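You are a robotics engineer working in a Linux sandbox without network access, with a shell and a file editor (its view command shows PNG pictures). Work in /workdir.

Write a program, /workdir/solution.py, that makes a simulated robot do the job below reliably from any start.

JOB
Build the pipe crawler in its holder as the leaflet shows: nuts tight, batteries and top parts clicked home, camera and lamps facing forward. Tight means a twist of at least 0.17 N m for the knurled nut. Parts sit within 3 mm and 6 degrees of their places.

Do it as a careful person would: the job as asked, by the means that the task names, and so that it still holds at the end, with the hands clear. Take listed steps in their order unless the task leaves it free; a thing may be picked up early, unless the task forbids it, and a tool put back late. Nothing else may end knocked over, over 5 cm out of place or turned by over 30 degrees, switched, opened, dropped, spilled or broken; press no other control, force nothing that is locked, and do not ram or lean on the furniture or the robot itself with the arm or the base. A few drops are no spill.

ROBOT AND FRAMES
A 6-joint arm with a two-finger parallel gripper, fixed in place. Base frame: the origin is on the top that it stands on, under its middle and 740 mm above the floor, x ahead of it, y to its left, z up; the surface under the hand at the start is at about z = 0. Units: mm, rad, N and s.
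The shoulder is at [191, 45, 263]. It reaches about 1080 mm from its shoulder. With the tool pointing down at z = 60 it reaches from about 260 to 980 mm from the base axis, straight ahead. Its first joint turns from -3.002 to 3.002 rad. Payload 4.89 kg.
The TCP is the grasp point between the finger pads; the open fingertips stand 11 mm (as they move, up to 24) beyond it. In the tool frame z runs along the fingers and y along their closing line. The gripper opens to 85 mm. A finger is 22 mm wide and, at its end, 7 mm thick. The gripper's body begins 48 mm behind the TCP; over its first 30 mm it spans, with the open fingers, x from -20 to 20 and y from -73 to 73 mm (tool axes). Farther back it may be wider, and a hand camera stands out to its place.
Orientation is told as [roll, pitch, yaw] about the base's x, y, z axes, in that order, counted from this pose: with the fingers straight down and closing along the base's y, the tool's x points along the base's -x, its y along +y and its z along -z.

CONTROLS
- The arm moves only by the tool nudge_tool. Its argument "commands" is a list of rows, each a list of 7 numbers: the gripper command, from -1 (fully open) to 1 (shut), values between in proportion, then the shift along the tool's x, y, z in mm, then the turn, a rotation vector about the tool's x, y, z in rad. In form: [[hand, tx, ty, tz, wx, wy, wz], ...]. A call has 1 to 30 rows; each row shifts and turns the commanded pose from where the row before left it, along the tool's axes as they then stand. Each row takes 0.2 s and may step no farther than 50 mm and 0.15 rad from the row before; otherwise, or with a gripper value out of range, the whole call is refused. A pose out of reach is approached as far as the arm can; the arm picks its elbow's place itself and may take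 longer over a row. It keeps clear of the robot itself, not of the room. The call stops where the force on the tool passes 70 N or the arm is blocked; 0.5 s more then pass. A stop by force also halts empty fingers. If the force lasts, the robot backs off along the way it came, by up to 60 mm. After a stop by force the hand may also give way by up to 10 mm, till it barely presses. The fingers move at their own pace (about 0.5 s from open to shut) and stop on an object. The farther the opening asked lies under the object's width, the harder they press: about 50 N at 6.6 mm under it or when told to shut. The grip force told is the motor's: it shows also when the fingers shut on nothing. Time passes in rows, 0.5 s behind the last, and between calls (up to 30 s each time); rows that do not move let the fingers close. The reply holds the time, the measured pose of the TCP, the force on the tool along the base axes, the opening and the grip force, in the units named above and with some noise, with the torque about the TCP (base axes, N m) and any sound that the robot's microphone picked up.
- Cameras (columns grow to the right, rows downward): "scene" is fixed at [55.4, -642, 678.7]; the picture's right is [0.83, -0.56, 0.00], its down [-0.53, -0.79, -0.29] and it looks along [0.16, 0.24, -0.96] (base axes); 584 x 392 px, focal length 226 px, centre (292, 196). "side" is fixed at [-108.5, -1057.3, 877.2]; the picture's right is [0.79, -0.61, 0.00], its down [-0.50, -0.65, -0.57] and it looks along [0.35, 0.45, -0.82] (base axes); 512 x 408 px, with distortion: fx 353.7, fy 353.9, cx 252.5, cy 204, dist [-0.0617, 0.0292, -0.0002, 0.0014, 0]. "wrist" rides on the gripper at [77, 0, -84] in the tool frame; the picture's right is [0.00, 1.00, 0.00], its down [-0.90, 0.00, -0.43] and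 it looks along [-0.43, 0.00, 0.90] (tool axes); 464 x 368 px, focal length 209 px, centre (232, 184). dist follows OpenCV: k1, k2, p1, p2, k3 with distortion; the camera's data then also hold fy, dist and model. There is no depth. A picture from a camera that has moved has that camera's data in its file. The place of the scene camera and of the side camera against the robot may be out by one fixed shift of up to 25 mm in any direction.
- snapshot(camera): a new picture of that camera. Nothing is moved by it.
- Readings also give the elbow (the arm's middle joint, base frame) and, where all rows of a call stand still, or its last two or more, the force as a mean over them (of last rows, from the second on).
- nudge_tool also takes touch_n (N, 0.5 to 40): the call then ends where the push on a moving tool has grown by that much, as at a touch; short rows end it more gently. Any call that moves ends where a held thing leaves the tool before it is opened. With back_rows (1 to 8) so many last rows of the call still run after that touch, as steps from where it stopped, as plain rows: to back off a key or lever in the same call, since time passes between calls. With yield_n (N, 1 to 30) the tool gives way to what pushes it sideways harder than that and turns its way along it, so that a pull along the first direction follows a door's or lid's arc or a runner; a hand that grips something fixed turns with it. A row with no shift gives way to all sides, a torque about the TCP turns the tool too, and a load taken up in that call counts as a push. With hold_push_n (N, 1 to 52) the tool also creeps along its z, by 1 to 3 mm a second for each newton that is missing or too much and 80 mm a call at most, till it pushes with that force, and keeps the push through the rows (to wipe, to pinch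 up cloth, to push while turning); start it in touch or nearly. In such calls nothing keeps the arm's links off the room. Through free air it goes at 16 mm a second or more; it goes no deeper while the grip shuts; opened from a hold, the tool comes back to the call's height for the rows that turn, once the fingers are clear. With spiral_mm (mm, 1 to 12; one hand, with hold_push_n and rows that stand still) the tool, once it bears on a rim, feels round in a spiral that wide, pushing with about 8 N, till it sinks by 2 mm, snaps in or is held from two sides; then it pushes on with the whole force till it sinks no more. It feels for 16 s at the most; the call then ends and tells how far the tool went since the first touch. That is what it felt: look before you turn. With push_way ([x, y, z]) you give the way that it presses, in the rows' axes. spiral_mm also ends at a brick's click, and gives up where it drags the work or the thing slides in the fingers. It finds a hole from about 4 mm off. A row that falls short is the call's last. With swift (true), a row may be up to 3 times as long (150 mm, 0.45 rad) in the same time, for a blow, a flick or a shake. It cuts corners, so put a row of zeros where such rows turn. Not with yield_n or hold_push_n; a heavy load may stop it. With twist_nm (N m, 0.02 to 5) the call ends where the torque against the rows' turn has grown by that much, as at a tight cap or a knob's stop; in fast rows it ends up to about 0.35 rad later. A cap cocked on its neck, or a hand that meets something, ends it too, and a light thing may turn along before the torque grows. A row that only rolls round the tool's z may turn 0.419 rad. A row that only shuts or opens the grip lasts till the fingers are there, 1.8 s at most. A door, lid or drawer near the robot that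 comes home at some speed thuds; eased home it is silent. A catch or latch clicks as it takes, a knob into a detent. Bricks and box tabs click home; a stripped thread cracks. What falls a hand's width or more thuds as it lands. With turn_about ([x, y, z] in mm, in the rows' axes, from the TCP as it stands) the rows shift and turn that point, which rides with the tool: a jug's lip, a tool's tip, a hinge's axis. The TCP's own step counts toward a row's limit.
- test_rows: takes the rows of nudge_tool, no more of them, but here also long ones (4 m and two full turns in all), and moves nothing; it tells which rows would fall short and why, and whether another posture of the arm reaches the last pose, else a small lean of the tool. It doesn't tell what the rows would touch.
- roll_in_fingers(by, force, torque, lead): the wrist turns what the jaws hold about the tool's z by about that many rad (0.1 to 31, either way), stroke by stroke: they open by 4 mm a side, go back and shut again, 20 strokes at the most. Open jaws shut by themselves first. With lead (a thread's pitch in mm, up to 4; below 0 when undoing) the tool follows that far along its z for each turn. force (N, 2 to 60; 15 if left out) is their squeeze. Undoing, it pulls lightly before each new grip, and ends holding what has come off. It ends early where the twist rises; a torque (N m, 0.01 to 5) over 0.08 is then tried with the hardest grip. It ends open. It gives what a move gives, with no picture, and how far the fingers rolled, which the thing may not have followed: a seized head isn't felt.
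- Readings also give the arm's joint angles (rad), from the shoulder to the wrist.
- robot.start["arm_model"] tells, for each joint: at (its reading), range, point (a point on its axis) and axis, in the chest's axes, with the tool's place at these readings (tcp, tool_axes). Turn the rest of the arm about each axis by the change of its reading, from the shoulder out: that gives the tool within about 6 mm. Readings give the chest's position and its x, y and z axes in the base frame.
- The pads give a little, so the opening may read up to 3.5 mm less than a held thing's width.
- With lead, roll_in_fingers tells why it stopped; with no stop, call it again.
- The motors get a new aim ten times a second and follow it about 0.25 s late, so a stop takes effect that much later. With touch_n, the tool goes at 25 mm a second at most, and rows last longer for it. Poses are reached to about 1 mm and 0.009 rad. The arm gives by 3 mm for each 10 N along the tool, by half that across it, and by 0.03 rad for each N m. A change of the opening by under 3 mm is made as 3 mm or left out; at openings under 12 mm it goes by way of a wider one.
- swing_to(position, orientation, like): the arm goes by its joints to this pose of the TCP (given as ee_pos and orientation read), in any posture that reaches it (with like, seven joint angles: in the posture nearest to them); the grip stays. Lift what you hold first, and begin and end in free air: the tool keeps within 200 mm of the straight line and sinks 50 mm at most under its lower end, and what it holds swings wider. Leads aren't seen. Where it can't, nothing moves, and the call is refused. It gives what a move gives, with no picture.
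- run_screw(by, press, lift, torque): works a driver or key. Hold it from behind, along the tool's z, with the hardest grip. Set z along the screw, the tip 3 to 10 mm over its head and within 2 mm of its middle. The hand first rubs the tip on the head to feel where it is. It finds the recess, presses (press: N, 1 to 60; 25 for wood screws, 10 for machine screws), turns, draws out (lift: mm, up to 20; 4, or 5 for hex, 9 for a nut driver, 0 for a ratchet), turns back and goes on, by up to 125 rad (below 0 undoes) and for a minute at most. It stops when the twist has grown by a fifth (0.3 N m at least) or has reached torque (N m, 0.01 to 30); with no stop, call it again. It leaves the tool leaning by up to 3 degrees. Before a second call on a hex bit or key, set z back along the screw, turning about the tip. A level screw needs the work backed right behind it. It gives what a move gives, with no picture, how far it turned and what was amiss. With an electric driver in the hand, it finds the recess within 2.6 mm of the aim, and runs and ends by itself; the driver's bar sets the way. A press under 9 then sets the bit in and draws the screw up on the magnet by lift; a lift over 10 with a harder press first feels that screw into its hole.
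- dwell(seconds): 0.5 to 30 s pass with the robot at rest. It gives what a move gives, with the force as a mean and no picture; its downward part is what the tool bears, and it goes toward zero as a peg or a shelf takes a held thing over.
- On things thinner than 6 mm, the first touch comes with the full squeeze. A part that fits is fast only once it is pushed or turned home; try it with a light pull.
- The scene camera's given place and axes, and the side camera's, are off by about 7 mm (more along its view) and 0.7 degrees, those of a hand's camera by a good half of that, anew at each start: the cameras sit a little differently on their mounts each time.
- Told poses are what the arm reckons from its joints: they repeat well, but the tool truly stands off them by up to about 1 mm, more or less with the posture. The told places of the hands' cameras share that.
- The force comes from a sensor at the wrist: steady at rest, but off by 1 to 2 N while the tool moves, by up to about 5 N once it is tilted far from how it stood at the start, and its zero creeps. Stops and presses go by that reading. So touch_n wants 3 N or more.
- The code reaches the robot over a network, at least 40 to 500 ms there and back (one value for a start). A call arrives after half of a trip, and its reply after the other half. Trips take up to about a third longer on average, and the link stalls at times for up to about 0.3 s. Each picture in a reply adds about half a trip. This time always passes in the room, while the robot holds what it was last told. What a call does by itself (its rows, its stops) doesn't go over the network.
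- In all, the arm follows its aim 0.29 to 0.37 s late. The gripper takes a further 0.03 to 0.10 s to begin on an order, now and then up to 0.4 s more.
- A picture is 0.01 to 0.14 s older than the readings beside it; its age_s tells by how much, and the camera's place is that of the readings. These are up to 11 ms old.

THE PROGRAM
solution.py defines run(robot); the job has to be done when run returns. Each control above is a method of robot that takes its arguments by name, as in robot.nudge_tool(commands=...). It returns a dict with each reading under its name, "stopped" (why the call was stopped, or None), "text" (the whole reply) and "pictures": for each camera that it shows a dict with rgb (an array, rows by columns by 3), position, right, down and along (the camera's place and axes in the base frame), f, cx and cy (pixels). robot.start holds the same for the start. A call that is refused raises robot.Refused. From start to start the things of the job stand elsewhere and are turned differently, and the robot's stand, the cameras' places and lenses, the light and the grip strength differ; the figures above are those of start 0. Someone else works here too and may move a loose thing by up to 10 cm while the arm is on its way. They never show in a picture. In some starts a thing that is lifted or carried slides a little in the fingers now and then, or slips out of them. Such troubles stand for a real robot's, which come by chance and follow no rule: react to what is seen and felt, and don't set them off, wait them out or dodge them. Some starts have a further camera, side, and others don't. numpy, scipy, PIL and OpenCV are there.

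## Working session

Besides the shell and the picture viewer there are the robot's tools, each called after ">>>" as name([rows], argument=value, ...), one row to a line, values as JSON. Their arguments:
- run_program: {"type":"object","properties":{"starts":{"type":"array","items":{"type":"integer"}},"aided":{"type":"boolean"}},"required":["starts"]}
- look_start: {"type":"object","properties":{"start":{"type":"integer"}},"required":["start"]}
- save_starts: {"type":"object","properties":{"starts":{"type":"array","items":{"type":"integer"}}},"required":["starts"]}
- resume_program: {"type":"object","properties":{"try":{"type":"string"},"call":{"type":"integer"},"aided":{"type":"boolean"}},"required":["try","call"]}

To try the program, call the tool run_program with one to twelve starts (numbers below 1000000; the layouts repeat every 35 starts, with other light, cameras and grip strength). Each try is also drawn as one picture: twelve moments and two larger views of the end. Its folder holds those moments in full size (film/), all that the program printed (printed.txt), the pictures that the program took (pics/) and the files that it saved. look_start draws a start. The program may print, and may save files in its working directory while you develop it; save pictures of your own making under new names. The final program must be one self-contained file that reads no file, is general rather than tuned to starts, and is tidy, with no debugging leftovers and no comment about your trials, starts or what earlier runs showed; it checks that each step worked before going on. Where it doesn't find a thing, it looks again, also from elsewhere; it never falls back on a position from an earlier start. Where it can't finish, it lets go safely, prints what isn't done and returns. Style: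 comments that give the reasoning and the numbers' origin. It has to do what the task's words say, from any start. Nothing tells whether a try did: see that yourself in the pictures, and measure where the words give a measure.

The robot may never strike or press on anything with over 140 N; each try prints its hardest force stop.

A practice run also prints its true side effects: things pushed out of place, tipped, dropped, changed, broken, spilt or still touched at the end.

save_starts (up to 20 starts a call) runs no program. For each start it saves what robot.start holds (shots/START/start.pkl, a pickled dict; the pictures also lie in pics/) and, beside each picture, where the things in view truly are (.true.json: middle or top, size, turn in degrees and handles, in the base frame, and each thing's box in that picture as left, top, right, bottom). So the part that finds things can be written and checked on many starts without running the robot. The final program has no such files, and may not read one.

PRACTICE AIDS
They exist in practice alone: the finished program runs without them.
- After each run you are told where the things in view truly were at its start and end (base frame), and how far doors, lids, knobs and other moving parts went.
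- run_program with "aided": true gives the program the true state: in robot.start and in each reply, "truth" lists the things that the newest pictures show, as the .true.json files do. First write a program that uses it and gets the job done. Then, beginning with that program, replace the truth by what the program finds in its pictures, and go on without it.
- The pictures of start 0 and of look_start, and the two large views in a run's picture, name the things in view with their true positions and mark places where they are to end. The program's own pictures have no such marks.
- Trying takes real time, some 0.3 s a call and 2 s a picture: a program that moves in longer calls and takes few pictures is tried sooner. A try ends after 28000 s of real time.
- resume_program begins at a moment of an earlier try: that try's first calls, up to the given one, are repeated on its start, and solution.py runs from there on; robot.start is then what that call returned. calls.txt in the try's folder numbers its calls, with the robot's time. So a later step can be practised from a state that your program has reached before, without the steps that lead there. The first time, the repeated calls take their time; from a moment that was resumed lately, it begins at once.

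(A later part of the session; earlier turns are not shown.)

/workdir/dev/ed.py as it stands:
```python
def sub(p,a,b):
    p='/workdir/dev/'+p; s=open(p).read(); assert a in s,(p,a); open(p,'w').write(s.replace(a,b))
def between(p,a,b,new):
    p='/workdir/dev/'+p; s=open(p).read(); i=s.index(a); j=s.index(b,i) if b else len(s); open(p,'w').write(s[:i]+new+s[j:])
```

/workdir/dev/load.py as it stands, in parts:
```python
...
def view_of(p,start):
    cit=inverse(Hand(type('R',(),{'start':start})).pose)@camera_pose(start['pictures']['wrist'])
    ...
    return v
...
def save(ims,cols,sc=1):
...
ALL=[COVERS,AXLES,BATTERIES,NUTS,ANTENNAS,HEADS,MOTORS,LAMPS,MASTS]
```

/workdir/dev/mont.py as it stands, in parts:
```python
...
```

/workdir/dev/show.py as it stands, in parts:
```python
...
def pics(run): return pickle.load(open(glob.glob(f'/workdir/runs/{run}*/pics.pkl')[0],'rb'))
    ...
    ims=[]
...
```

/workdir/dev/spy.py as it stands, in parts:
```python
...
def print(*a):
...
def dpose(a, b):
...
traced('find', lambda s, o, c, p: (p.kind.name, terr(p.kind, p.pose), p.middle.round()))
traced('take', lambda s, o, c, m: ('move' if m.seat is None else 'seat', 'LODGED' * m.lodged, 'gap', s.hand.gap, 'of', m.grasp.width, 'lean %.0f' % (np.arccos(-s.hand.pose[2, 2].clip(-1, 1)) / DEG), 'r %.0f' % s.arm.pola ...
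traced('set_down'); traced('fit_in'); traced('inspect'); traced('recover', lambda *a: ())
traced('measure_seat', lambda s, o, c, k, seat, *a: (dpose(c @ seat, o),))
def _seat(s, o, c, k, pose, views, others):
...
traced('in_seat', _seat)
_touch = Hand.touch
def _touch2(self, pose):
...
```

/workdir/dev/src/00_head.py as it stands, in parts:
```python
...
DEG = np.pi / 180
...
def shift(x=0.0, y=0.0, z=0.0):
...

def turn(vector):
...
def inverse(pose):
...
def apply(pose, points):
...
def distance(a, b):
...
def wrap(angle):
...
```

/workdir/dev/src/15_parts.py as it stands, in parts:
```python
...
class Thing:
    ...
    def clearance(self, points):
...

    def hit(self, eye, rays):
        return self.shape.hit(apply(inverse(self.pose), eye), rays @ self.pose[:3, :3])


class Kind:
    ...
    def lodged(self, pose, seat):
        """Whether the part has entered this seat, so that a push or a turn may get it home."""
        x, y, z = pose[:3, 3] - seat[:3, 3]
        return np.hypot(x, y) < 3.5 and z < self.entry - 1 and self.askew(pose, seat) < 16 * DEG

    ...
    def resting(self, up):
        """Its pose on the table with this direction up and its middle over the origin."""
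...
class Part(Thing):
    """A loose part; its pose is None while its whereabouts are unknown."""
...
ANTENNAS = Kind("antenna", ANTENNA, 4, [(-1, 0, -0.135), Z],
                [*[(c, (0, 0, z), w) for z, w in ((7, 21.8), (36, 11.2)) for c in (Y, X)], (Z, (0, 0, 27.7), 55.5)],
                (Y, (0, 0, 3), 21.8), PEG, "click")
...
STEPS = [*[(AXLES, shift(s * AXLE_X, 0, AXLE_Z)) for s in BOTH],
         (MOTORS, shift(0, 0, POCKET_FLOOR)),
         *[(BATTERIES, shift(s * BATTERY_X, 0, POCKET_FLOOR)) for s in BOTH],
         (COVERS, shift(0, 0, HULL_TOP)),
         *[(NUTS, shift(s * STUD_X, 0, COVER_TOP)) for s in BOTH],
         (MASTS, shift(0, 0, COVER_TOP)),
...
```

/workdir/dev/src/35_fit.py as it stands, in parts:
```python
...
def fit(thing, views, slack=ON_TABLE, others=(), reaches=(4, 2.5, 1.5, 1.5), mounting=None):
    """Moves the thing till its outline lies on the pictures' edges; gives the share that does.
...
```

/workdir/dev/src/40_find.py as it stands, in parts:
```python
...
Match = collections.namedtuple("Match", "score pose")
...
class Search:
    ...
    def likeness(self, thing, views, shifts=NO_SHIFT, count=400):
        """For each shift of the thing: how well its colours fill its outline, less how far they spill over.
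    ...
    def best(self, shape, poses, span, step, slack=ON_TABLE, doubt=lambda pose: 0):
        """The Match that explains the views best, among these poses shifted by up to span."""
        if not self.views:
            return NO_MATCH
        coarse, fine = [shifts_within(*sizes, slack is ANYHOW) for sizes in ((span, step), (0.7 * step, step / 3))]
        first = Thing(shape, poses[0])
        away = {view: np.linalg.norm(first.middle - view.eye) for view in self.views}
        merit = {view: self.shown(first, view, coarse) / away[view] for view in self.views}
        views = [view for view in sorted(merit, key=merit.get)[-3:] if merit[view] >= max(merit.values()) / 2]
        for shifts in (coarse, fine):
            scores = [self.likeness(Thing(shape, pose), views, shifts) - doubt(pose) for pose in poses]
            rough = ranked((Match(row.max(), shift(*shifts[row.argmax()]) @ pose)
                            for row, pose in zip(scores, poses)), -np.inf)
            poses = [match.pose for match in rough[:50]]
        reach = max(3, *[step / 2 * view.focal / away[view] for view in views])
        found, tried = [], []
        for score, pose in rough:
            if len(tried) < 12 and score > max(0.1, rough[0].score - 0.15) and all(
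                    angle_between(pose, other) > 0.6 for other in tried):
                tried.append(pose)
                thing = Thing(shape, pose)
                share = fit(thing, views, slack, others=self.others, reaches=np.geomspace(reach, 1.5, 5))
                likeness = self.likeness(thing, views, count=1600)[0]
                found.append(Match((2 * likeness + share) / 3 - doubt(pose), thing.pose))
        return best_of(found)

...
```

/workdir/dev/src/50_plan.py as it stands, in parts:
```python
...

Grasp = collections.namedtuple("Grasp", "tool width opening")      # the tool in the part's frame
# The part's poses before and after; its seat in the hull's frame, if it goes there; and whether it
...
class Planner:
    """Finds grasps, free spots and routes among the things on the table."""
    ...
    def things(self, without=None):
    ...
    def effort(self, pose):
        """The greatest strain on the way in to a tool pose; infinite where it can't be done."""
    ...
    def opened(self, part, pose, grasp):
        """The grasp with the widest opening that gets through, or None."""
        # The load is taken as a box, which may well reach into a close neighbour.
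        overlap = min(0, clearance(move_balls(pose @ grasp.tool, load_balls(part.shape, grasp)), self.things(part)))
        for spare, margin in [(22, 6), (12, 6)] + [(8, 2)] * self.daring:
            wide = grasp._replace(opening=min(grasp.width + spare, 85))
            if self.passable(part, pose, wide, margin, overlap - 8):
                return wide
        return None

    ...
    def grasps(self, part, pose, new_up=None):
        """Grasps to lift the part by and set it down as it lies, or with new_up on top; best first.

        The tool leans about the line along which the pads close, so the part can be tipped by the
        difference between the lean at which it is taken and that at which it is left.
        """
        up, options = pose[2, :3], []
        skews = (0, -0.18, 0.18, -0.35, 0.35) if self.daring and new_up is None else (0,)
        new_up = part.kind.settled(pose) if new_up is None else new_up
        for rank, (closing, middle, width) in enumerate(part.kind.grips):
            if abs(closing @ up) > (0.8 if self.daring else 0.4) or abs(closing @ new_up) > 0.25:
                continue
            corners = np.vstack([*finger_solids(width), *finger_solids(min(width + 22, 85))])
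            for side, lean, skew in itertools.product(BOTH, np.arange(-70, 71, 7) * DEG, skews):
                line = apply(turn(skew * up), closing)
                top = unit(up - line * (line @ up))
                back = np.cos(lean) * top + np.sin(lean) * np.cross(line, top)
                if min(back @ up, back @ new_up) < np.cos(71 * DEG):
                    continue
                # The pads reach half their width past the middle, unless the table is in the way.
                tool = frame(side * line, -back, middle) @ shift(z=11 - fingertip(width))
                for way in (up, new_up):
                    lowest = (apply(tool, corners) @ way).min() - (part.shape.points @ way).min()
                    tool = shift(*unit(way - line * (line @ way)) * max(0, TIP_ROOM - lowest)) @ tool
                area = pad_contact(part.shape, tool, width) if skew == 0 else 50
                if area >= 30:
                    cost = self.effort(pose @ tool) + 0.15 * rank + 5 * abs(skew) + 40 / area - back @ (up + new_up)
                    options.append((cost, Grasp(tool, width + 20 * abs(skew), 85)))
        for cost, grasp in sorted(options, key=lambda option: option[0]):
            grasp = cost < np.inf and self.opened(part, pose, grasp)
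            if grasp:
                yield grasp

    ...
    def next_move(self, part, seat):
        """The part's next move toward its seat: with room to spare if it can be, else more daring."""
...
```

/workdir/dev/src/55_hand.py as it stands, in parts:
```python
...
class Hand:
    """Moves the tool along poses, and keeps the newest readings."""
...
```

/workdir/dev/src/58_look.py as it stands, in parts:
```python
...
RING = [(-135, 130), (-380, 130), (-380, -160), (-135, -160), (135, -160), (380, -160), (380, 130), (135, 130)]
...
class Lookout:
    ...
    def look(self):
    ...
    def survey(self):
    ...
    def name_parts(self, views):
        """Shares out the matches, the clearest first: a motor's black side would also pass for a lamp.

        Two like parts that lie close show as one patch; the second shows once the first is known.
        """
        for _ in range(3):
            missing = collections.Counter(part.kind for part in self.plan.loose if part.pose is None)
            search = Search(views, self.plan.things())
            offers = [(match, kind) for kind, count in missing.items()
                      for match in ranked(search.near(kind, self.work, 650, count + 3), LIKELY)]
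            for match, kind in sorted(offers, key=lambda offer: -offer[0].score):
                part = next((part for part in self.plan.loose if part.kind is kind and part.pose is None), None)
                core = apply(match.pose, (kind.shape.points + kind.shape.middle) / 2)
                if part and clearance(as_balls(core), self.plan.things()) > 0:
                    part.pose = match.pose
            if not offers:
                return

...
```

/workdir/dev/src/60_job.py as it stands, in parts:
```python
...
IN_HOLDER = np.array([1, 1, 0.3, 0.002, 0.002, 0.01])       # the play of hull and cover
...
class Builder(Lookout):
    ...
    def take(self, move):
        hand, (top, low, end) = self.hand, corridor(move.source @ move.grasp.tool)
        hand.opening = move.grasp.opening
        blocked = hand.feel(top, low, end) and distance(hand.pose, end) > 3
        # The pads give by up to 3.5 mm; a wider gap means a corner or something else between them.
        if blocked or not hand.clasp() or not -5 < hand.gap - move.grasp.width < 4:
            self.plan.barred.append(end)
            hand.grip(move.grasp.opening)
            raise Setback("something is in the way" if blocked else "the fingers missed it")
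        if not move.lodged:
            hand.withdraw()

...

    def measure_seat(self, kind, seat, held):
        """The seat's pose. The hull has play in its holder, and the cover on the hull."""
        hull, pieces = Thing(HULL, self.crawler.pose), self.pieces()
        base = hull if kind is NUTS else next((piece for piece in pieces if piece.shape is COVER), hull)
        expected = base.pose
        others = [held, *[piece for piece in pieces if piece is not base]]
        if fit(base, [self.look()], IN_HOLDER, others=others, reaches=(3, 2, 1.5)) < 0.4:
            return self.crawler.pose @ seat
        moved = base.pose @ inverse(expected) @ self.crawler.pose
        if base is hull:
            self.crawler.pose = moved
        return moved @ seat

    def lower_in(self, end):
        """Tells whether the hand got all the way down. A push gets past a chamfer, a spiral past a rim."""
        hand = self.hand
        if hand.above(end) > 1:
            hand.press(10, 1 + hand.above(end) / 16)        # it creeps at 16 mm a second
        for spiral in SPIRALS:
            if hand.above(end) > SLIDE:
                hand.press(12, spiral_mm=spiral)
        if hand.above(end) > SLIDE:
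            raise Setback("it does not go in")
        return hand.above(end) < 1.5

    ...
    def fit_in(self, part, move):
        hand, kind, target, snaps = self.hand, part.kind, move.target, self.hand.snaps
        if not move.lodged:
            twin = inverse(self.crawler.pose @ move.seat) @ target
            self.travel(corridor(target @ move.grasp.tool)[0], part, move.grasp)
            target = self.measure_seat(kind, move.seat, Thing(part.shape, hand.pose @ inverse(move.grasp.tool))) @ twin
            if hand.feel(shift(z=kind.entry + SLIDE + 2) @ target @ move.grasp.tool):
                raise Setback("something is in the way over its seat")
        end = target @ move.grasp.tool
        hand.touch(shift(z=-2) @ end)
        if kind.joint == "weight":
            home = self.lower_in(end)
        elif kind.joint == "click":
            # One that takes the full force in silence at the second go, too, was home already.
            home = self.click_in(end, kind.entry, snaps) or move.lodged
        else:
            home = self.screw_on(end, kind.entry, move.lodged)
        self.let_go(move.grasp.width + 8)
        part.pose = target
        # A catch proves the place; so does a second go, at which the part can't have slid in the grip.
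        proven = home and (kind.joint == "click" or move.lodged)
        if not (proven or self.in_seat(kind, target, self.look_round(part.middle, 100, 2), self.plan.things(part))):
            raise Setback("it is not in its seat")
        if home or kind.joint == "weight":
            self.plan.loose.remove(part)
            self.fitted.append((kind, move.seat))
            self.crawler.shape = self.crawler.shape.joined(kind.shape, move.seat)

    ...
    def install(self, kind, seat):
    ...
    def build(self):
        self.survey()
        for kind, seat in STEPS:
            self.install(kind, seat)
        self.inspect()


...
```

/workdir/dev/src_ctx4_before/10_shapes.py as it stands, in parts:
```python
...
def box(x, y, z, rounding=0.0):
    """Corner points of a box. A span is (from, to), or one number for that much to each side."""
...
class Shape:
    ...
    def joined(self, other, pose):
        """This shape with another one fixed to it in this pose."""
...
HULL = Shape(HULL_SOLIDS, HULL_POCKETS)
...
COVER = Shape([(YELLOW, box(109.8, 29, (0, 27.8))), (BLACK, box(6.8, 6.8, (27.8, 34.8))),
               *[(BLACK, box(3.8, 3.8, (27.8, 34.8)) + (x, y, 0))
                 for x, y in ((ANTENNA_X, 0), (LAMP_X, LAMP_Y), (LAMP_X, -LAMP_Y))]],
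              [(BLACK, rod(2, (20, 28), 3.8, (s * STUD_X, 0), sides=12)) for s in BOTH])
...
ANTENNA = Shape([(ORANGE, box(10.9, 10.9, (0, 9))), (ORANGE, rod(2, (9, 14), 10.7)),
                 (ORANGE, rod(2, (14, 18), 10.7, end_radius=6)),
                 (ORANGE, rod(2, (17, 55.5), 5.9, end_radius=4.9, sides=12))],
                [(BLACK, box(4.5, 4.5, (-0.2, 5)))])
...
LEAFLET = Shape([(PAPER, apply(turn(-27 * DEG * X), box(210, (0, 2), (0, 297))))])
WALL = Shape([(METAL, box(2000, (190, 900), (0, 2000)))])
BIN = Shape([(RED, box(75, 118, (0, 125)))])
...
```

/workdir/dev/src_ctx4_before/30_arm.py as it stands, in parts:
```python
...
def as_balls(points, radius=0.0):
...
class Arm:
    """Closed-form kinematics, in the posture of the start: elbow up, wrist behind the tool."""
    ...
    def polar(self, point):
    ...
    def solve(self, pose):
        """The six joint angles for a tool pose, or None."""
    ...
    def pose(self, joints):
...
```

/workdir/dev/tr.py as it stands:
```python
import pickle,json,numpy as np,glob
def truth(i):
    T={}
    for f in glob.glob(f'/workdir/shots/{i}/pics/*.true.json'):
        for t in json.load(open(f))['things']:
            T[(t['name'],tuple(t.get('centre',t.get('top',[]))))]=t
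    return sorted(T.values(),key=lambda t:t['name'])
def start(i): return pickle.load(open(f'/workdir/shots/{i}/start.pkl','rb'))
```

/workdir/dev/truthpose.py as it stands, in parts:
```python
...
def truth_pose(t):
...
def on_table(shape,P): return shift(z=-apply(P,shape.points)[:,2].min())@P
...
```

View /tmp/v.png

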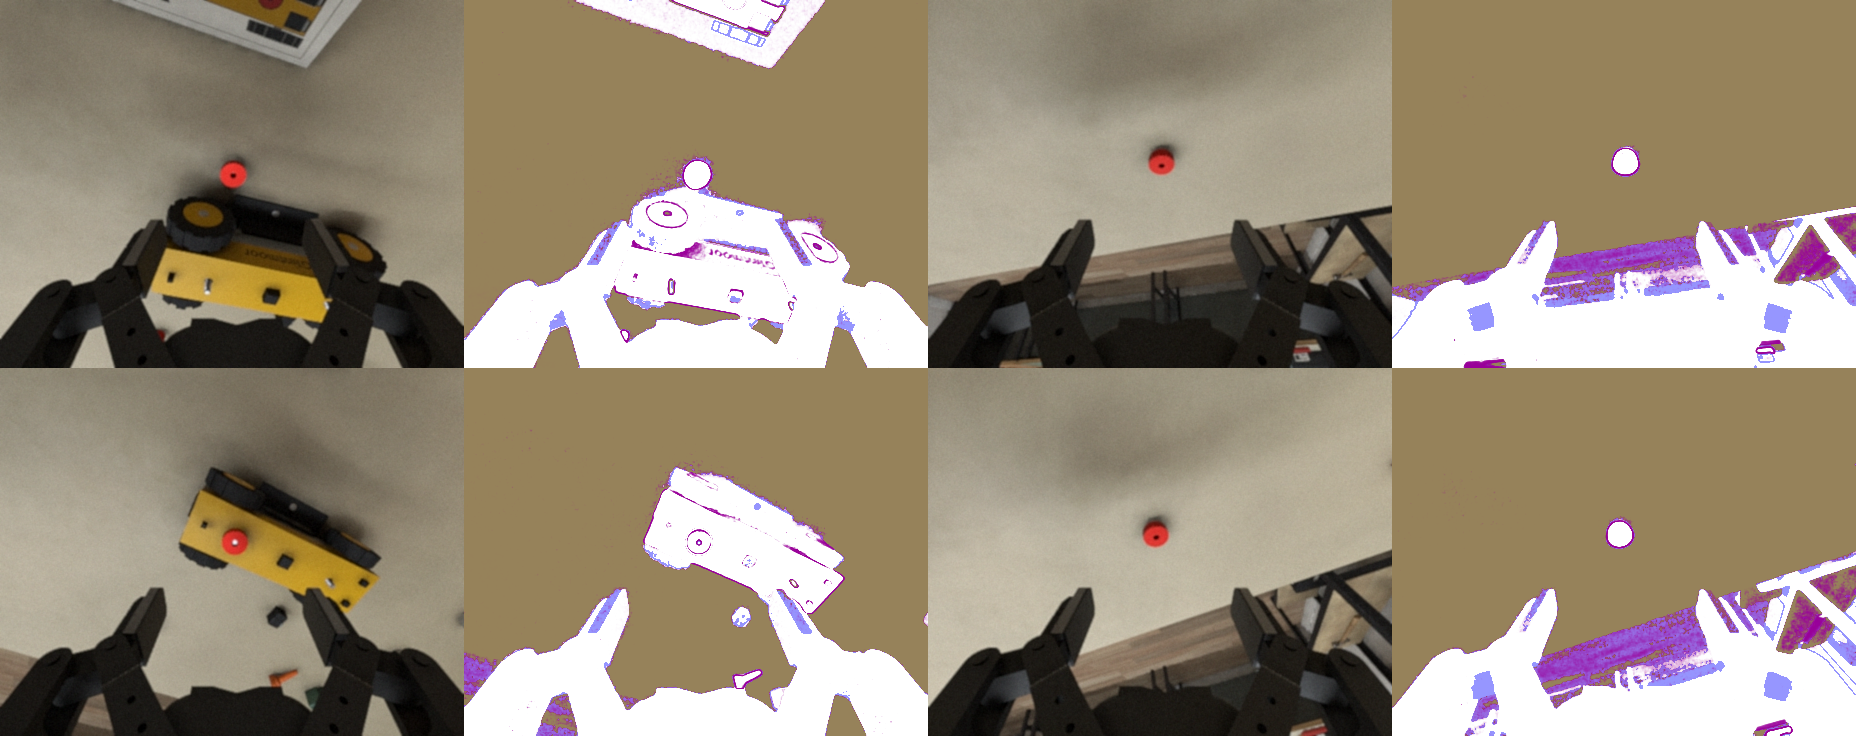

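```bash
cd /workdir/dev; cat >> load.py <<'EOF'
def planner_at(D,n):
    p=min(D['pics'],key=lambda p:abs(p['n']-n)); s=D['start']; P=Planner(Arm(s),shift(*s['ee_pos'])); H=P.crawler.pose=p['crawler']; P.clutter=55
    P.fixed+=[Thing(sh,q) for sh,q in zip((LEAFLET,WALL,BIN),p['fixed'][1:])]
    K={k.name:k for k in ALL}; P.loose=[Part(K[a],b) for a,b in p['loose']]
    first=next(q for q in D['pics'] if q['loose'] and all(b is not None for a,b in q['loose']))
    P.on_table=list(apply(H,np.vstack([np.zeros(3),box(250,230,0)])))+[apply(b,K[a].shape.middle) for a,b in first['loose']]
    P.visited+=[apply(H,np.array([x,y,0])) for x,y in RING]
    for k,seat in STEPS[:p['seated']]: P.crawler.shape=P.crawler.shape.joined(k.shape,seat)
    return P,p
EOF
./py <<'EOF'
from load import *
D=pics('014_start112'); ims=[]
for n in (314,330,344):
    P,p=planner_at(D,n); part=[x for x in P.loose if x.kind is ANTENNAS][0]
    if part.pose is None: part.pose=on_table(ANTENNA,truth_pose([t for t in p['truth'] if t['name']=='stub antenna'][0]))
    m=P.next_move(part,STEPS[10][1]); print(n,P.arm.polar(part.middle),P.daring)
    v=view_of(p,D['start']); ims.append(v.rgb.astype(np.uint8))
    if m: print(m.grasp,(m.source@m.grasp.tool)[:3], P.effort(m.source@m.grasp.tool),P.arm.solve(m.source@m.grasp.tool))
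    print('up',part.pose[2,:3],'axis az',wrap(np.arctan2(part.pose[1,2],part.pose[0,2])-P.arm.polar(part.middle)[1])/DEG)
save(ims,3)
EOF
grep -n "^ *31[4-8]\|^ *33[0-4]" /workdir/runs/014_start112/calls.txt | cut -c1-200
```

```text
314 (np.float64(1024.196207222768), np.float64(-0.7128435277561744)) False
Grasp(tool=array([[  0.67,   0.  ,   0.74, -20.6 ],
       [  0.74,   0.  ,  -0.67,   6.02],
       [  0.  ,   1.  ,   0.  ,  27.7 ],
       [  0.  ,   0.  ,   0.  ,   1.  ]]), width=55.5, opening=77.5) [[  -0.55    0.75    0.37  832.62]
 [   0.5     0.65   -0.57 -663.54]
 [  -0.66   -0.13   -0.74   29.03]] 0.0 [-0.81  1.47  0.54  2.74  1.7  -0.06]
up [-0.99 -0.   -0.13] axis az 81.97414701419329
330 (np.float64(1049.5112840478823), np.float64(-0.6964037639556909)) False
Grasp(tool=array([[  0.67,   0.  ,   0.74, -20.61],
       [  0.74,   0.  ,  -0.67,   5.99],
       [  0.  ,   1.  ,   0.  ,  27.7 ],
       [  0.  ,   0.  ,   0.  ,   1.  ]]), width=55.5, opening=77.5) [[  -0.55    0.75    0.36  863.07]
 [   0.51    0.64   -0.57 -666.89]
 [  -0.66   -0.13   -0.74   29.17]] 1.3774175953001122 [-0.79  1.65  0.16  2.53  1.72 -0.03]
up [-0.99 -0.   -0.13] axis az 80.32893936255874
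344 (np.float64(1080.8959431878723), np.float64(-0.6804048030571501)) True
up [-0.99  0.   -0.14] axis az 72.98432357560468
314:314 1133.8 s snapshot
315:315 1138.9 s nudge_tool
316:316 1140.4 s nudge_tool
317:317 1142.7 s nudge_tool
318:318 1144.9 s nudge_tool
330:330 1170.5 s snapshot
331:331 1175.3 s nudge_tool
332:332 1177.1 s nudge_tool
333:333 1178.4 s nudge_tool
334:334 1180.6 s nudge_tool
```

View /tmp/v.png

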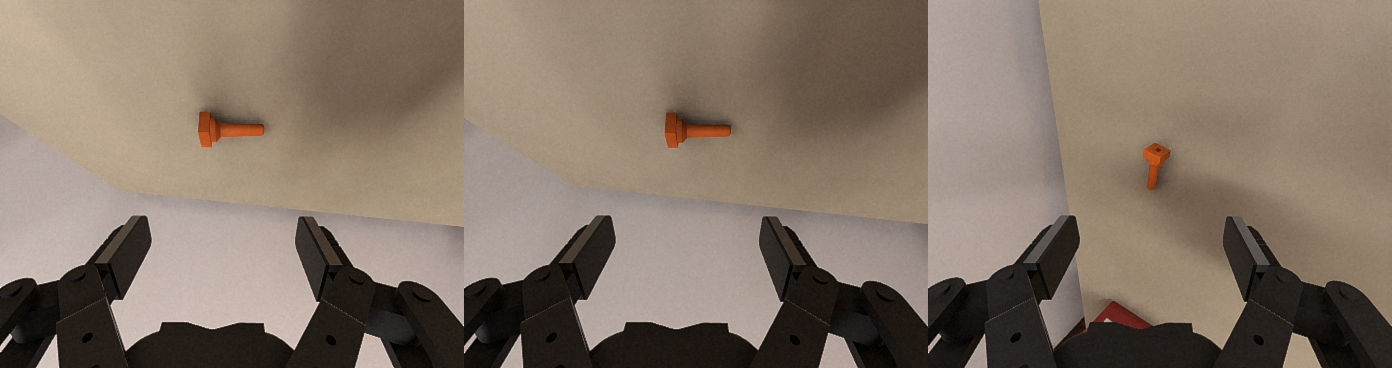

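```bash
cd /workdir/dev; ./py <<'EOF'
from ed import *
P='src/50_plan.py'; J='src/60_job.py'
sub(P,'''Grasp = collections.namedtuple("Grasp", "tool width opening")      # the tool in the part's frame''',
'''# The tool's pose in the part's frame; the gap on the part and before; how much wider a skew may leave it.
Grasp = collections.namedtuple("Grasp", "tool width opening play", defaults=(0,))''')
sub(P,'min(grasp.width + spare, 85))','min(grasp.width + grasp.play + spare, 85))')
sub(P,'Grasp(tool, width + 20 * abs(skew), 85)','Grasp(tool, width, 85, 20 * abs(skew))')
sub(P,'skews = (0, -0.18, 0.18, -0.35, 0.35) if','skews = np.arange(-3, 4) * 11 * DEG if')
sub(P,'min(width + 22, 85))])','min(width + 22 + 12 * self.daring, 85))])')
sub(J,'not -5 < hand.gap - move.grasp.width < 4:','not -5 < hand.gap - move.grasp.width < 4 + move.grasp.play:')
sub('src/15_parts.py','''[*[(c, (0, 0, z), w) for z, w in ((7, 21.8), (36, 11.2)) for c in (Y, X)], (Z, (0, 0, 27.7), 55.5)],''','''[(c, (0, 0, z), w) for z, w in ((7, 21.8), (36, 11.2)) for c in (Y, X)],''')
sub('src/15_parts.py','np.hypot(x, y) < 3.5 and','np.hypot(x, y) < 8 and')
between(J,'    def measure_seat','    def lower_in','''    def measure_seat(self, seat, held):
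        """The seat's pose, from the cover once that is on, else from the hull: each has 1 mm of play."""
        pieces = self.pieces()
        base = next((piece for piece in pieces if piece.shape is COVER), Thing(HULL, self.crawler.pose))
        expected, others = base.pose, [held, *[piece for piece in pieces if piece is not base]]
        if (fit(base, [self.look()], IN_HOLDER, others, reaches=(3, 2, 1.5)) > 0.5
                and distance(base.pose, expected) < 3):
            self.crawler.pose = base.pose @ inverse(expected) @ self.crawler.pose
        return self.crawler.pose @ seat

''')
sub(J,'self.measure_seat(kind, move.seat,','self.measure_seat(move.seat,')
sub('spy.py','lambda s, o, c, k, seat, *a: (dpose(c @ seat, o),)','lambda s, o, c, seat, *a: (dpose(c @ seat, o),)')
sub(J,'''        self.survey()
        for kind, seat in STEPS:
            self.install(kind, seat)''','''        self.survey()
        while len(self.fitted) < len(STEPS):
            self.install(*STEPS[len(self.fitted)])''')
sub('src/40_find.py','''                likeness = self.likeness(thing, views, count=1600)[0]
                found.append(Match((2 * likeness + share) / 3 - doubt(pose), thing.pose))''','''                likeness = self.likeness(thing, views, count=1600)[0]
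                if not any(thing.overlaps(other) for other in self.others if isinstance(other, Part)):
                    found.append(Match((2 * likeness + share) / 3 - doubt(pose), thing.pose))''')
sub('src/15_parts.py','''    def hit(self, eye, rays):
        return self.shape.hit(apply(inverse''','''    def overlaps(self, other):
        """Whether the two reach well into each other."""
        return other.clearance(apply(self.pose, (self.shape.points + self.shape.middle) / 2)).min() < 0

    def hit(self, eye, rays):
        return self.shape.hit(apply(inverse''')
sub('src/58_look.py','''                core = apply(match.pose, (kind.shape.points + kind.shape.middle) / 2)
                if part and clearance(as_balls(core), self.plan.things()) > 0:''','''                if part and not any(Thing(kind.shape, match.pose).overlaps(thing) for thing in self.plan.things()):''')
sub('spy.py','''_touch = Hand.touch''','''_clasp = Hand.clasp
def _clasp2(self):
    out = _clasp(self); print(f'   #{self.robot.n} clasp gap {self.gap} lean {np.arccos(-self.pose[2, 2].clip(-1, 1)) / DEG:.0f} force {self.reply["finger_force"]}'); return out
Hand.clasp = _clasp2
_touch = Hand.touch''')
sub('spy.py',"""'gap', s.hand.gap, 'of', m.grasp.width, 'lean %.0f' % (np.arccos(-s.hand.pose[2, 2].clip(-1, 1)) / DEG),""","""'gap', s.hand.gap, 'of', m.grasp.width, 'play %.0f' % m.grasp.play * (m.grasp.play > 0),""")
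EOF
cat > treach.py <<'EOF'
from load import *
D=pics('014_start112'); P,p=planner_at(D,314); P.loose=[]
for kind in [k for k in ALL if k.name.split()[-1] in sys.argv[1:]]:
    print(kind.name)
    for r in (960,1000,1025,1050,1070):
        row=''
        for yaw in range(0,360,15):
            part=Part(kind,shift(60)@turn(-.71*Z)@shift(r)@turn(yaw*DEG*Z)@kind.resting(kind.ups[0])); P.loose=[part]; P.on_table=P.on_table[:22]+[part.middle]; c='-'
            for P.daring in (False,True):
                g=next(P.grasps(part,part.pose),None)
                if g: c=str(round(g.play/20/(11*DEG))) if g.play else ('e' if abs(g.tool[2,1])>.9 else '.'); break
            row+=c
        print(r,row,flush=True)
EOF
time ./py antenna mast lamp head nut cover < treach.py
```

```text
cover
960 .....221.........221....
1000 ....2--2........2--2....
1025 ...1----1......1----1...
1050 ...2----2......2----2...
1070 ...2-----1.....2-----1..
knurled nut
960 ........................
1000 ........................
1025 ........................
1050 ........................
1070 111111111111111111111111
antenna
960 .....121.........131....
1000 ....23-31.......23-31...
1025 ...13--321.....133-32...
1050 ...23---32.....23---32..
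1070 ..12------31..13-----31.
camera head
960 ....eeeee.......eeeee...
1000 ...eeeeee......eeeeee...
1025 ...1eeeee1.....1eeeee1..
1050 ..121eee121...121eee1211
1070 ----------321.23321e23--
head lamp
960 ....eeeee.......eeeee...
1000 ...eeeeee......eeeeee...
1025 ...1eeeee1.....1eeeee1..
1050 ..121eee121....21eee121.
1070 -----2--2-321.13321e23--
camera mast
960 .....eee.........eee....
1000 ....eeeee.......eeee1...
1025 ...1eeeeee.....eeeee1...
1050 ...231eee11....2eeee22..
1070 ..12321e13-1.1132e1---11
real	2m11.540s
user	2m10.468s
sys	0m0.615s
```

```bash
cd /workdir; ls; ls dev dev/src; wc -l dev/src/*
```

```text
dev
pics
runs
shots
solution.py
start0
dev:
build.sh
ed.py
lib0.py
load.py
m2.py
m3.py
measure.py
mont.py
py
retight.py
show.py
spy.py
src
src_011
src_ctx4_before
stub.py
surveyonly.py
t1.py
t10.py
t2.py
t3.py
t4.py
t5.py
t6.py
t7.py
t8.py
t9.py
tcal.py
tdbg.py
tdbg2.py
tfit.py
thull.py
tlabel.py
tloc.py
tparts.py
tplan.py
tplot.py
tr.py
treach.py
truthpose.py
tseat.py
tslide.py

dev/src:
00_head.py
10_shapes.py
15_parts.py
30_arm.py
35_fit.py
40_find.py
50_plan.py
55_hand.py
58_look.py
60_job.py
   94 dev/src/00_head.py
  139 dev/src/10_shapes.py
  132 dev/src/15_parts.py
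  121 dev/src/30_arm.py
  143 dev/src/35_fit.py
  234 dev/src/40_find.py
  292 dev/src/50_plan.py
  102 dev/src/55_hand.py
  204 dev/src/58_look.py
  265 dev/src/60_job.py
 1726 total
```

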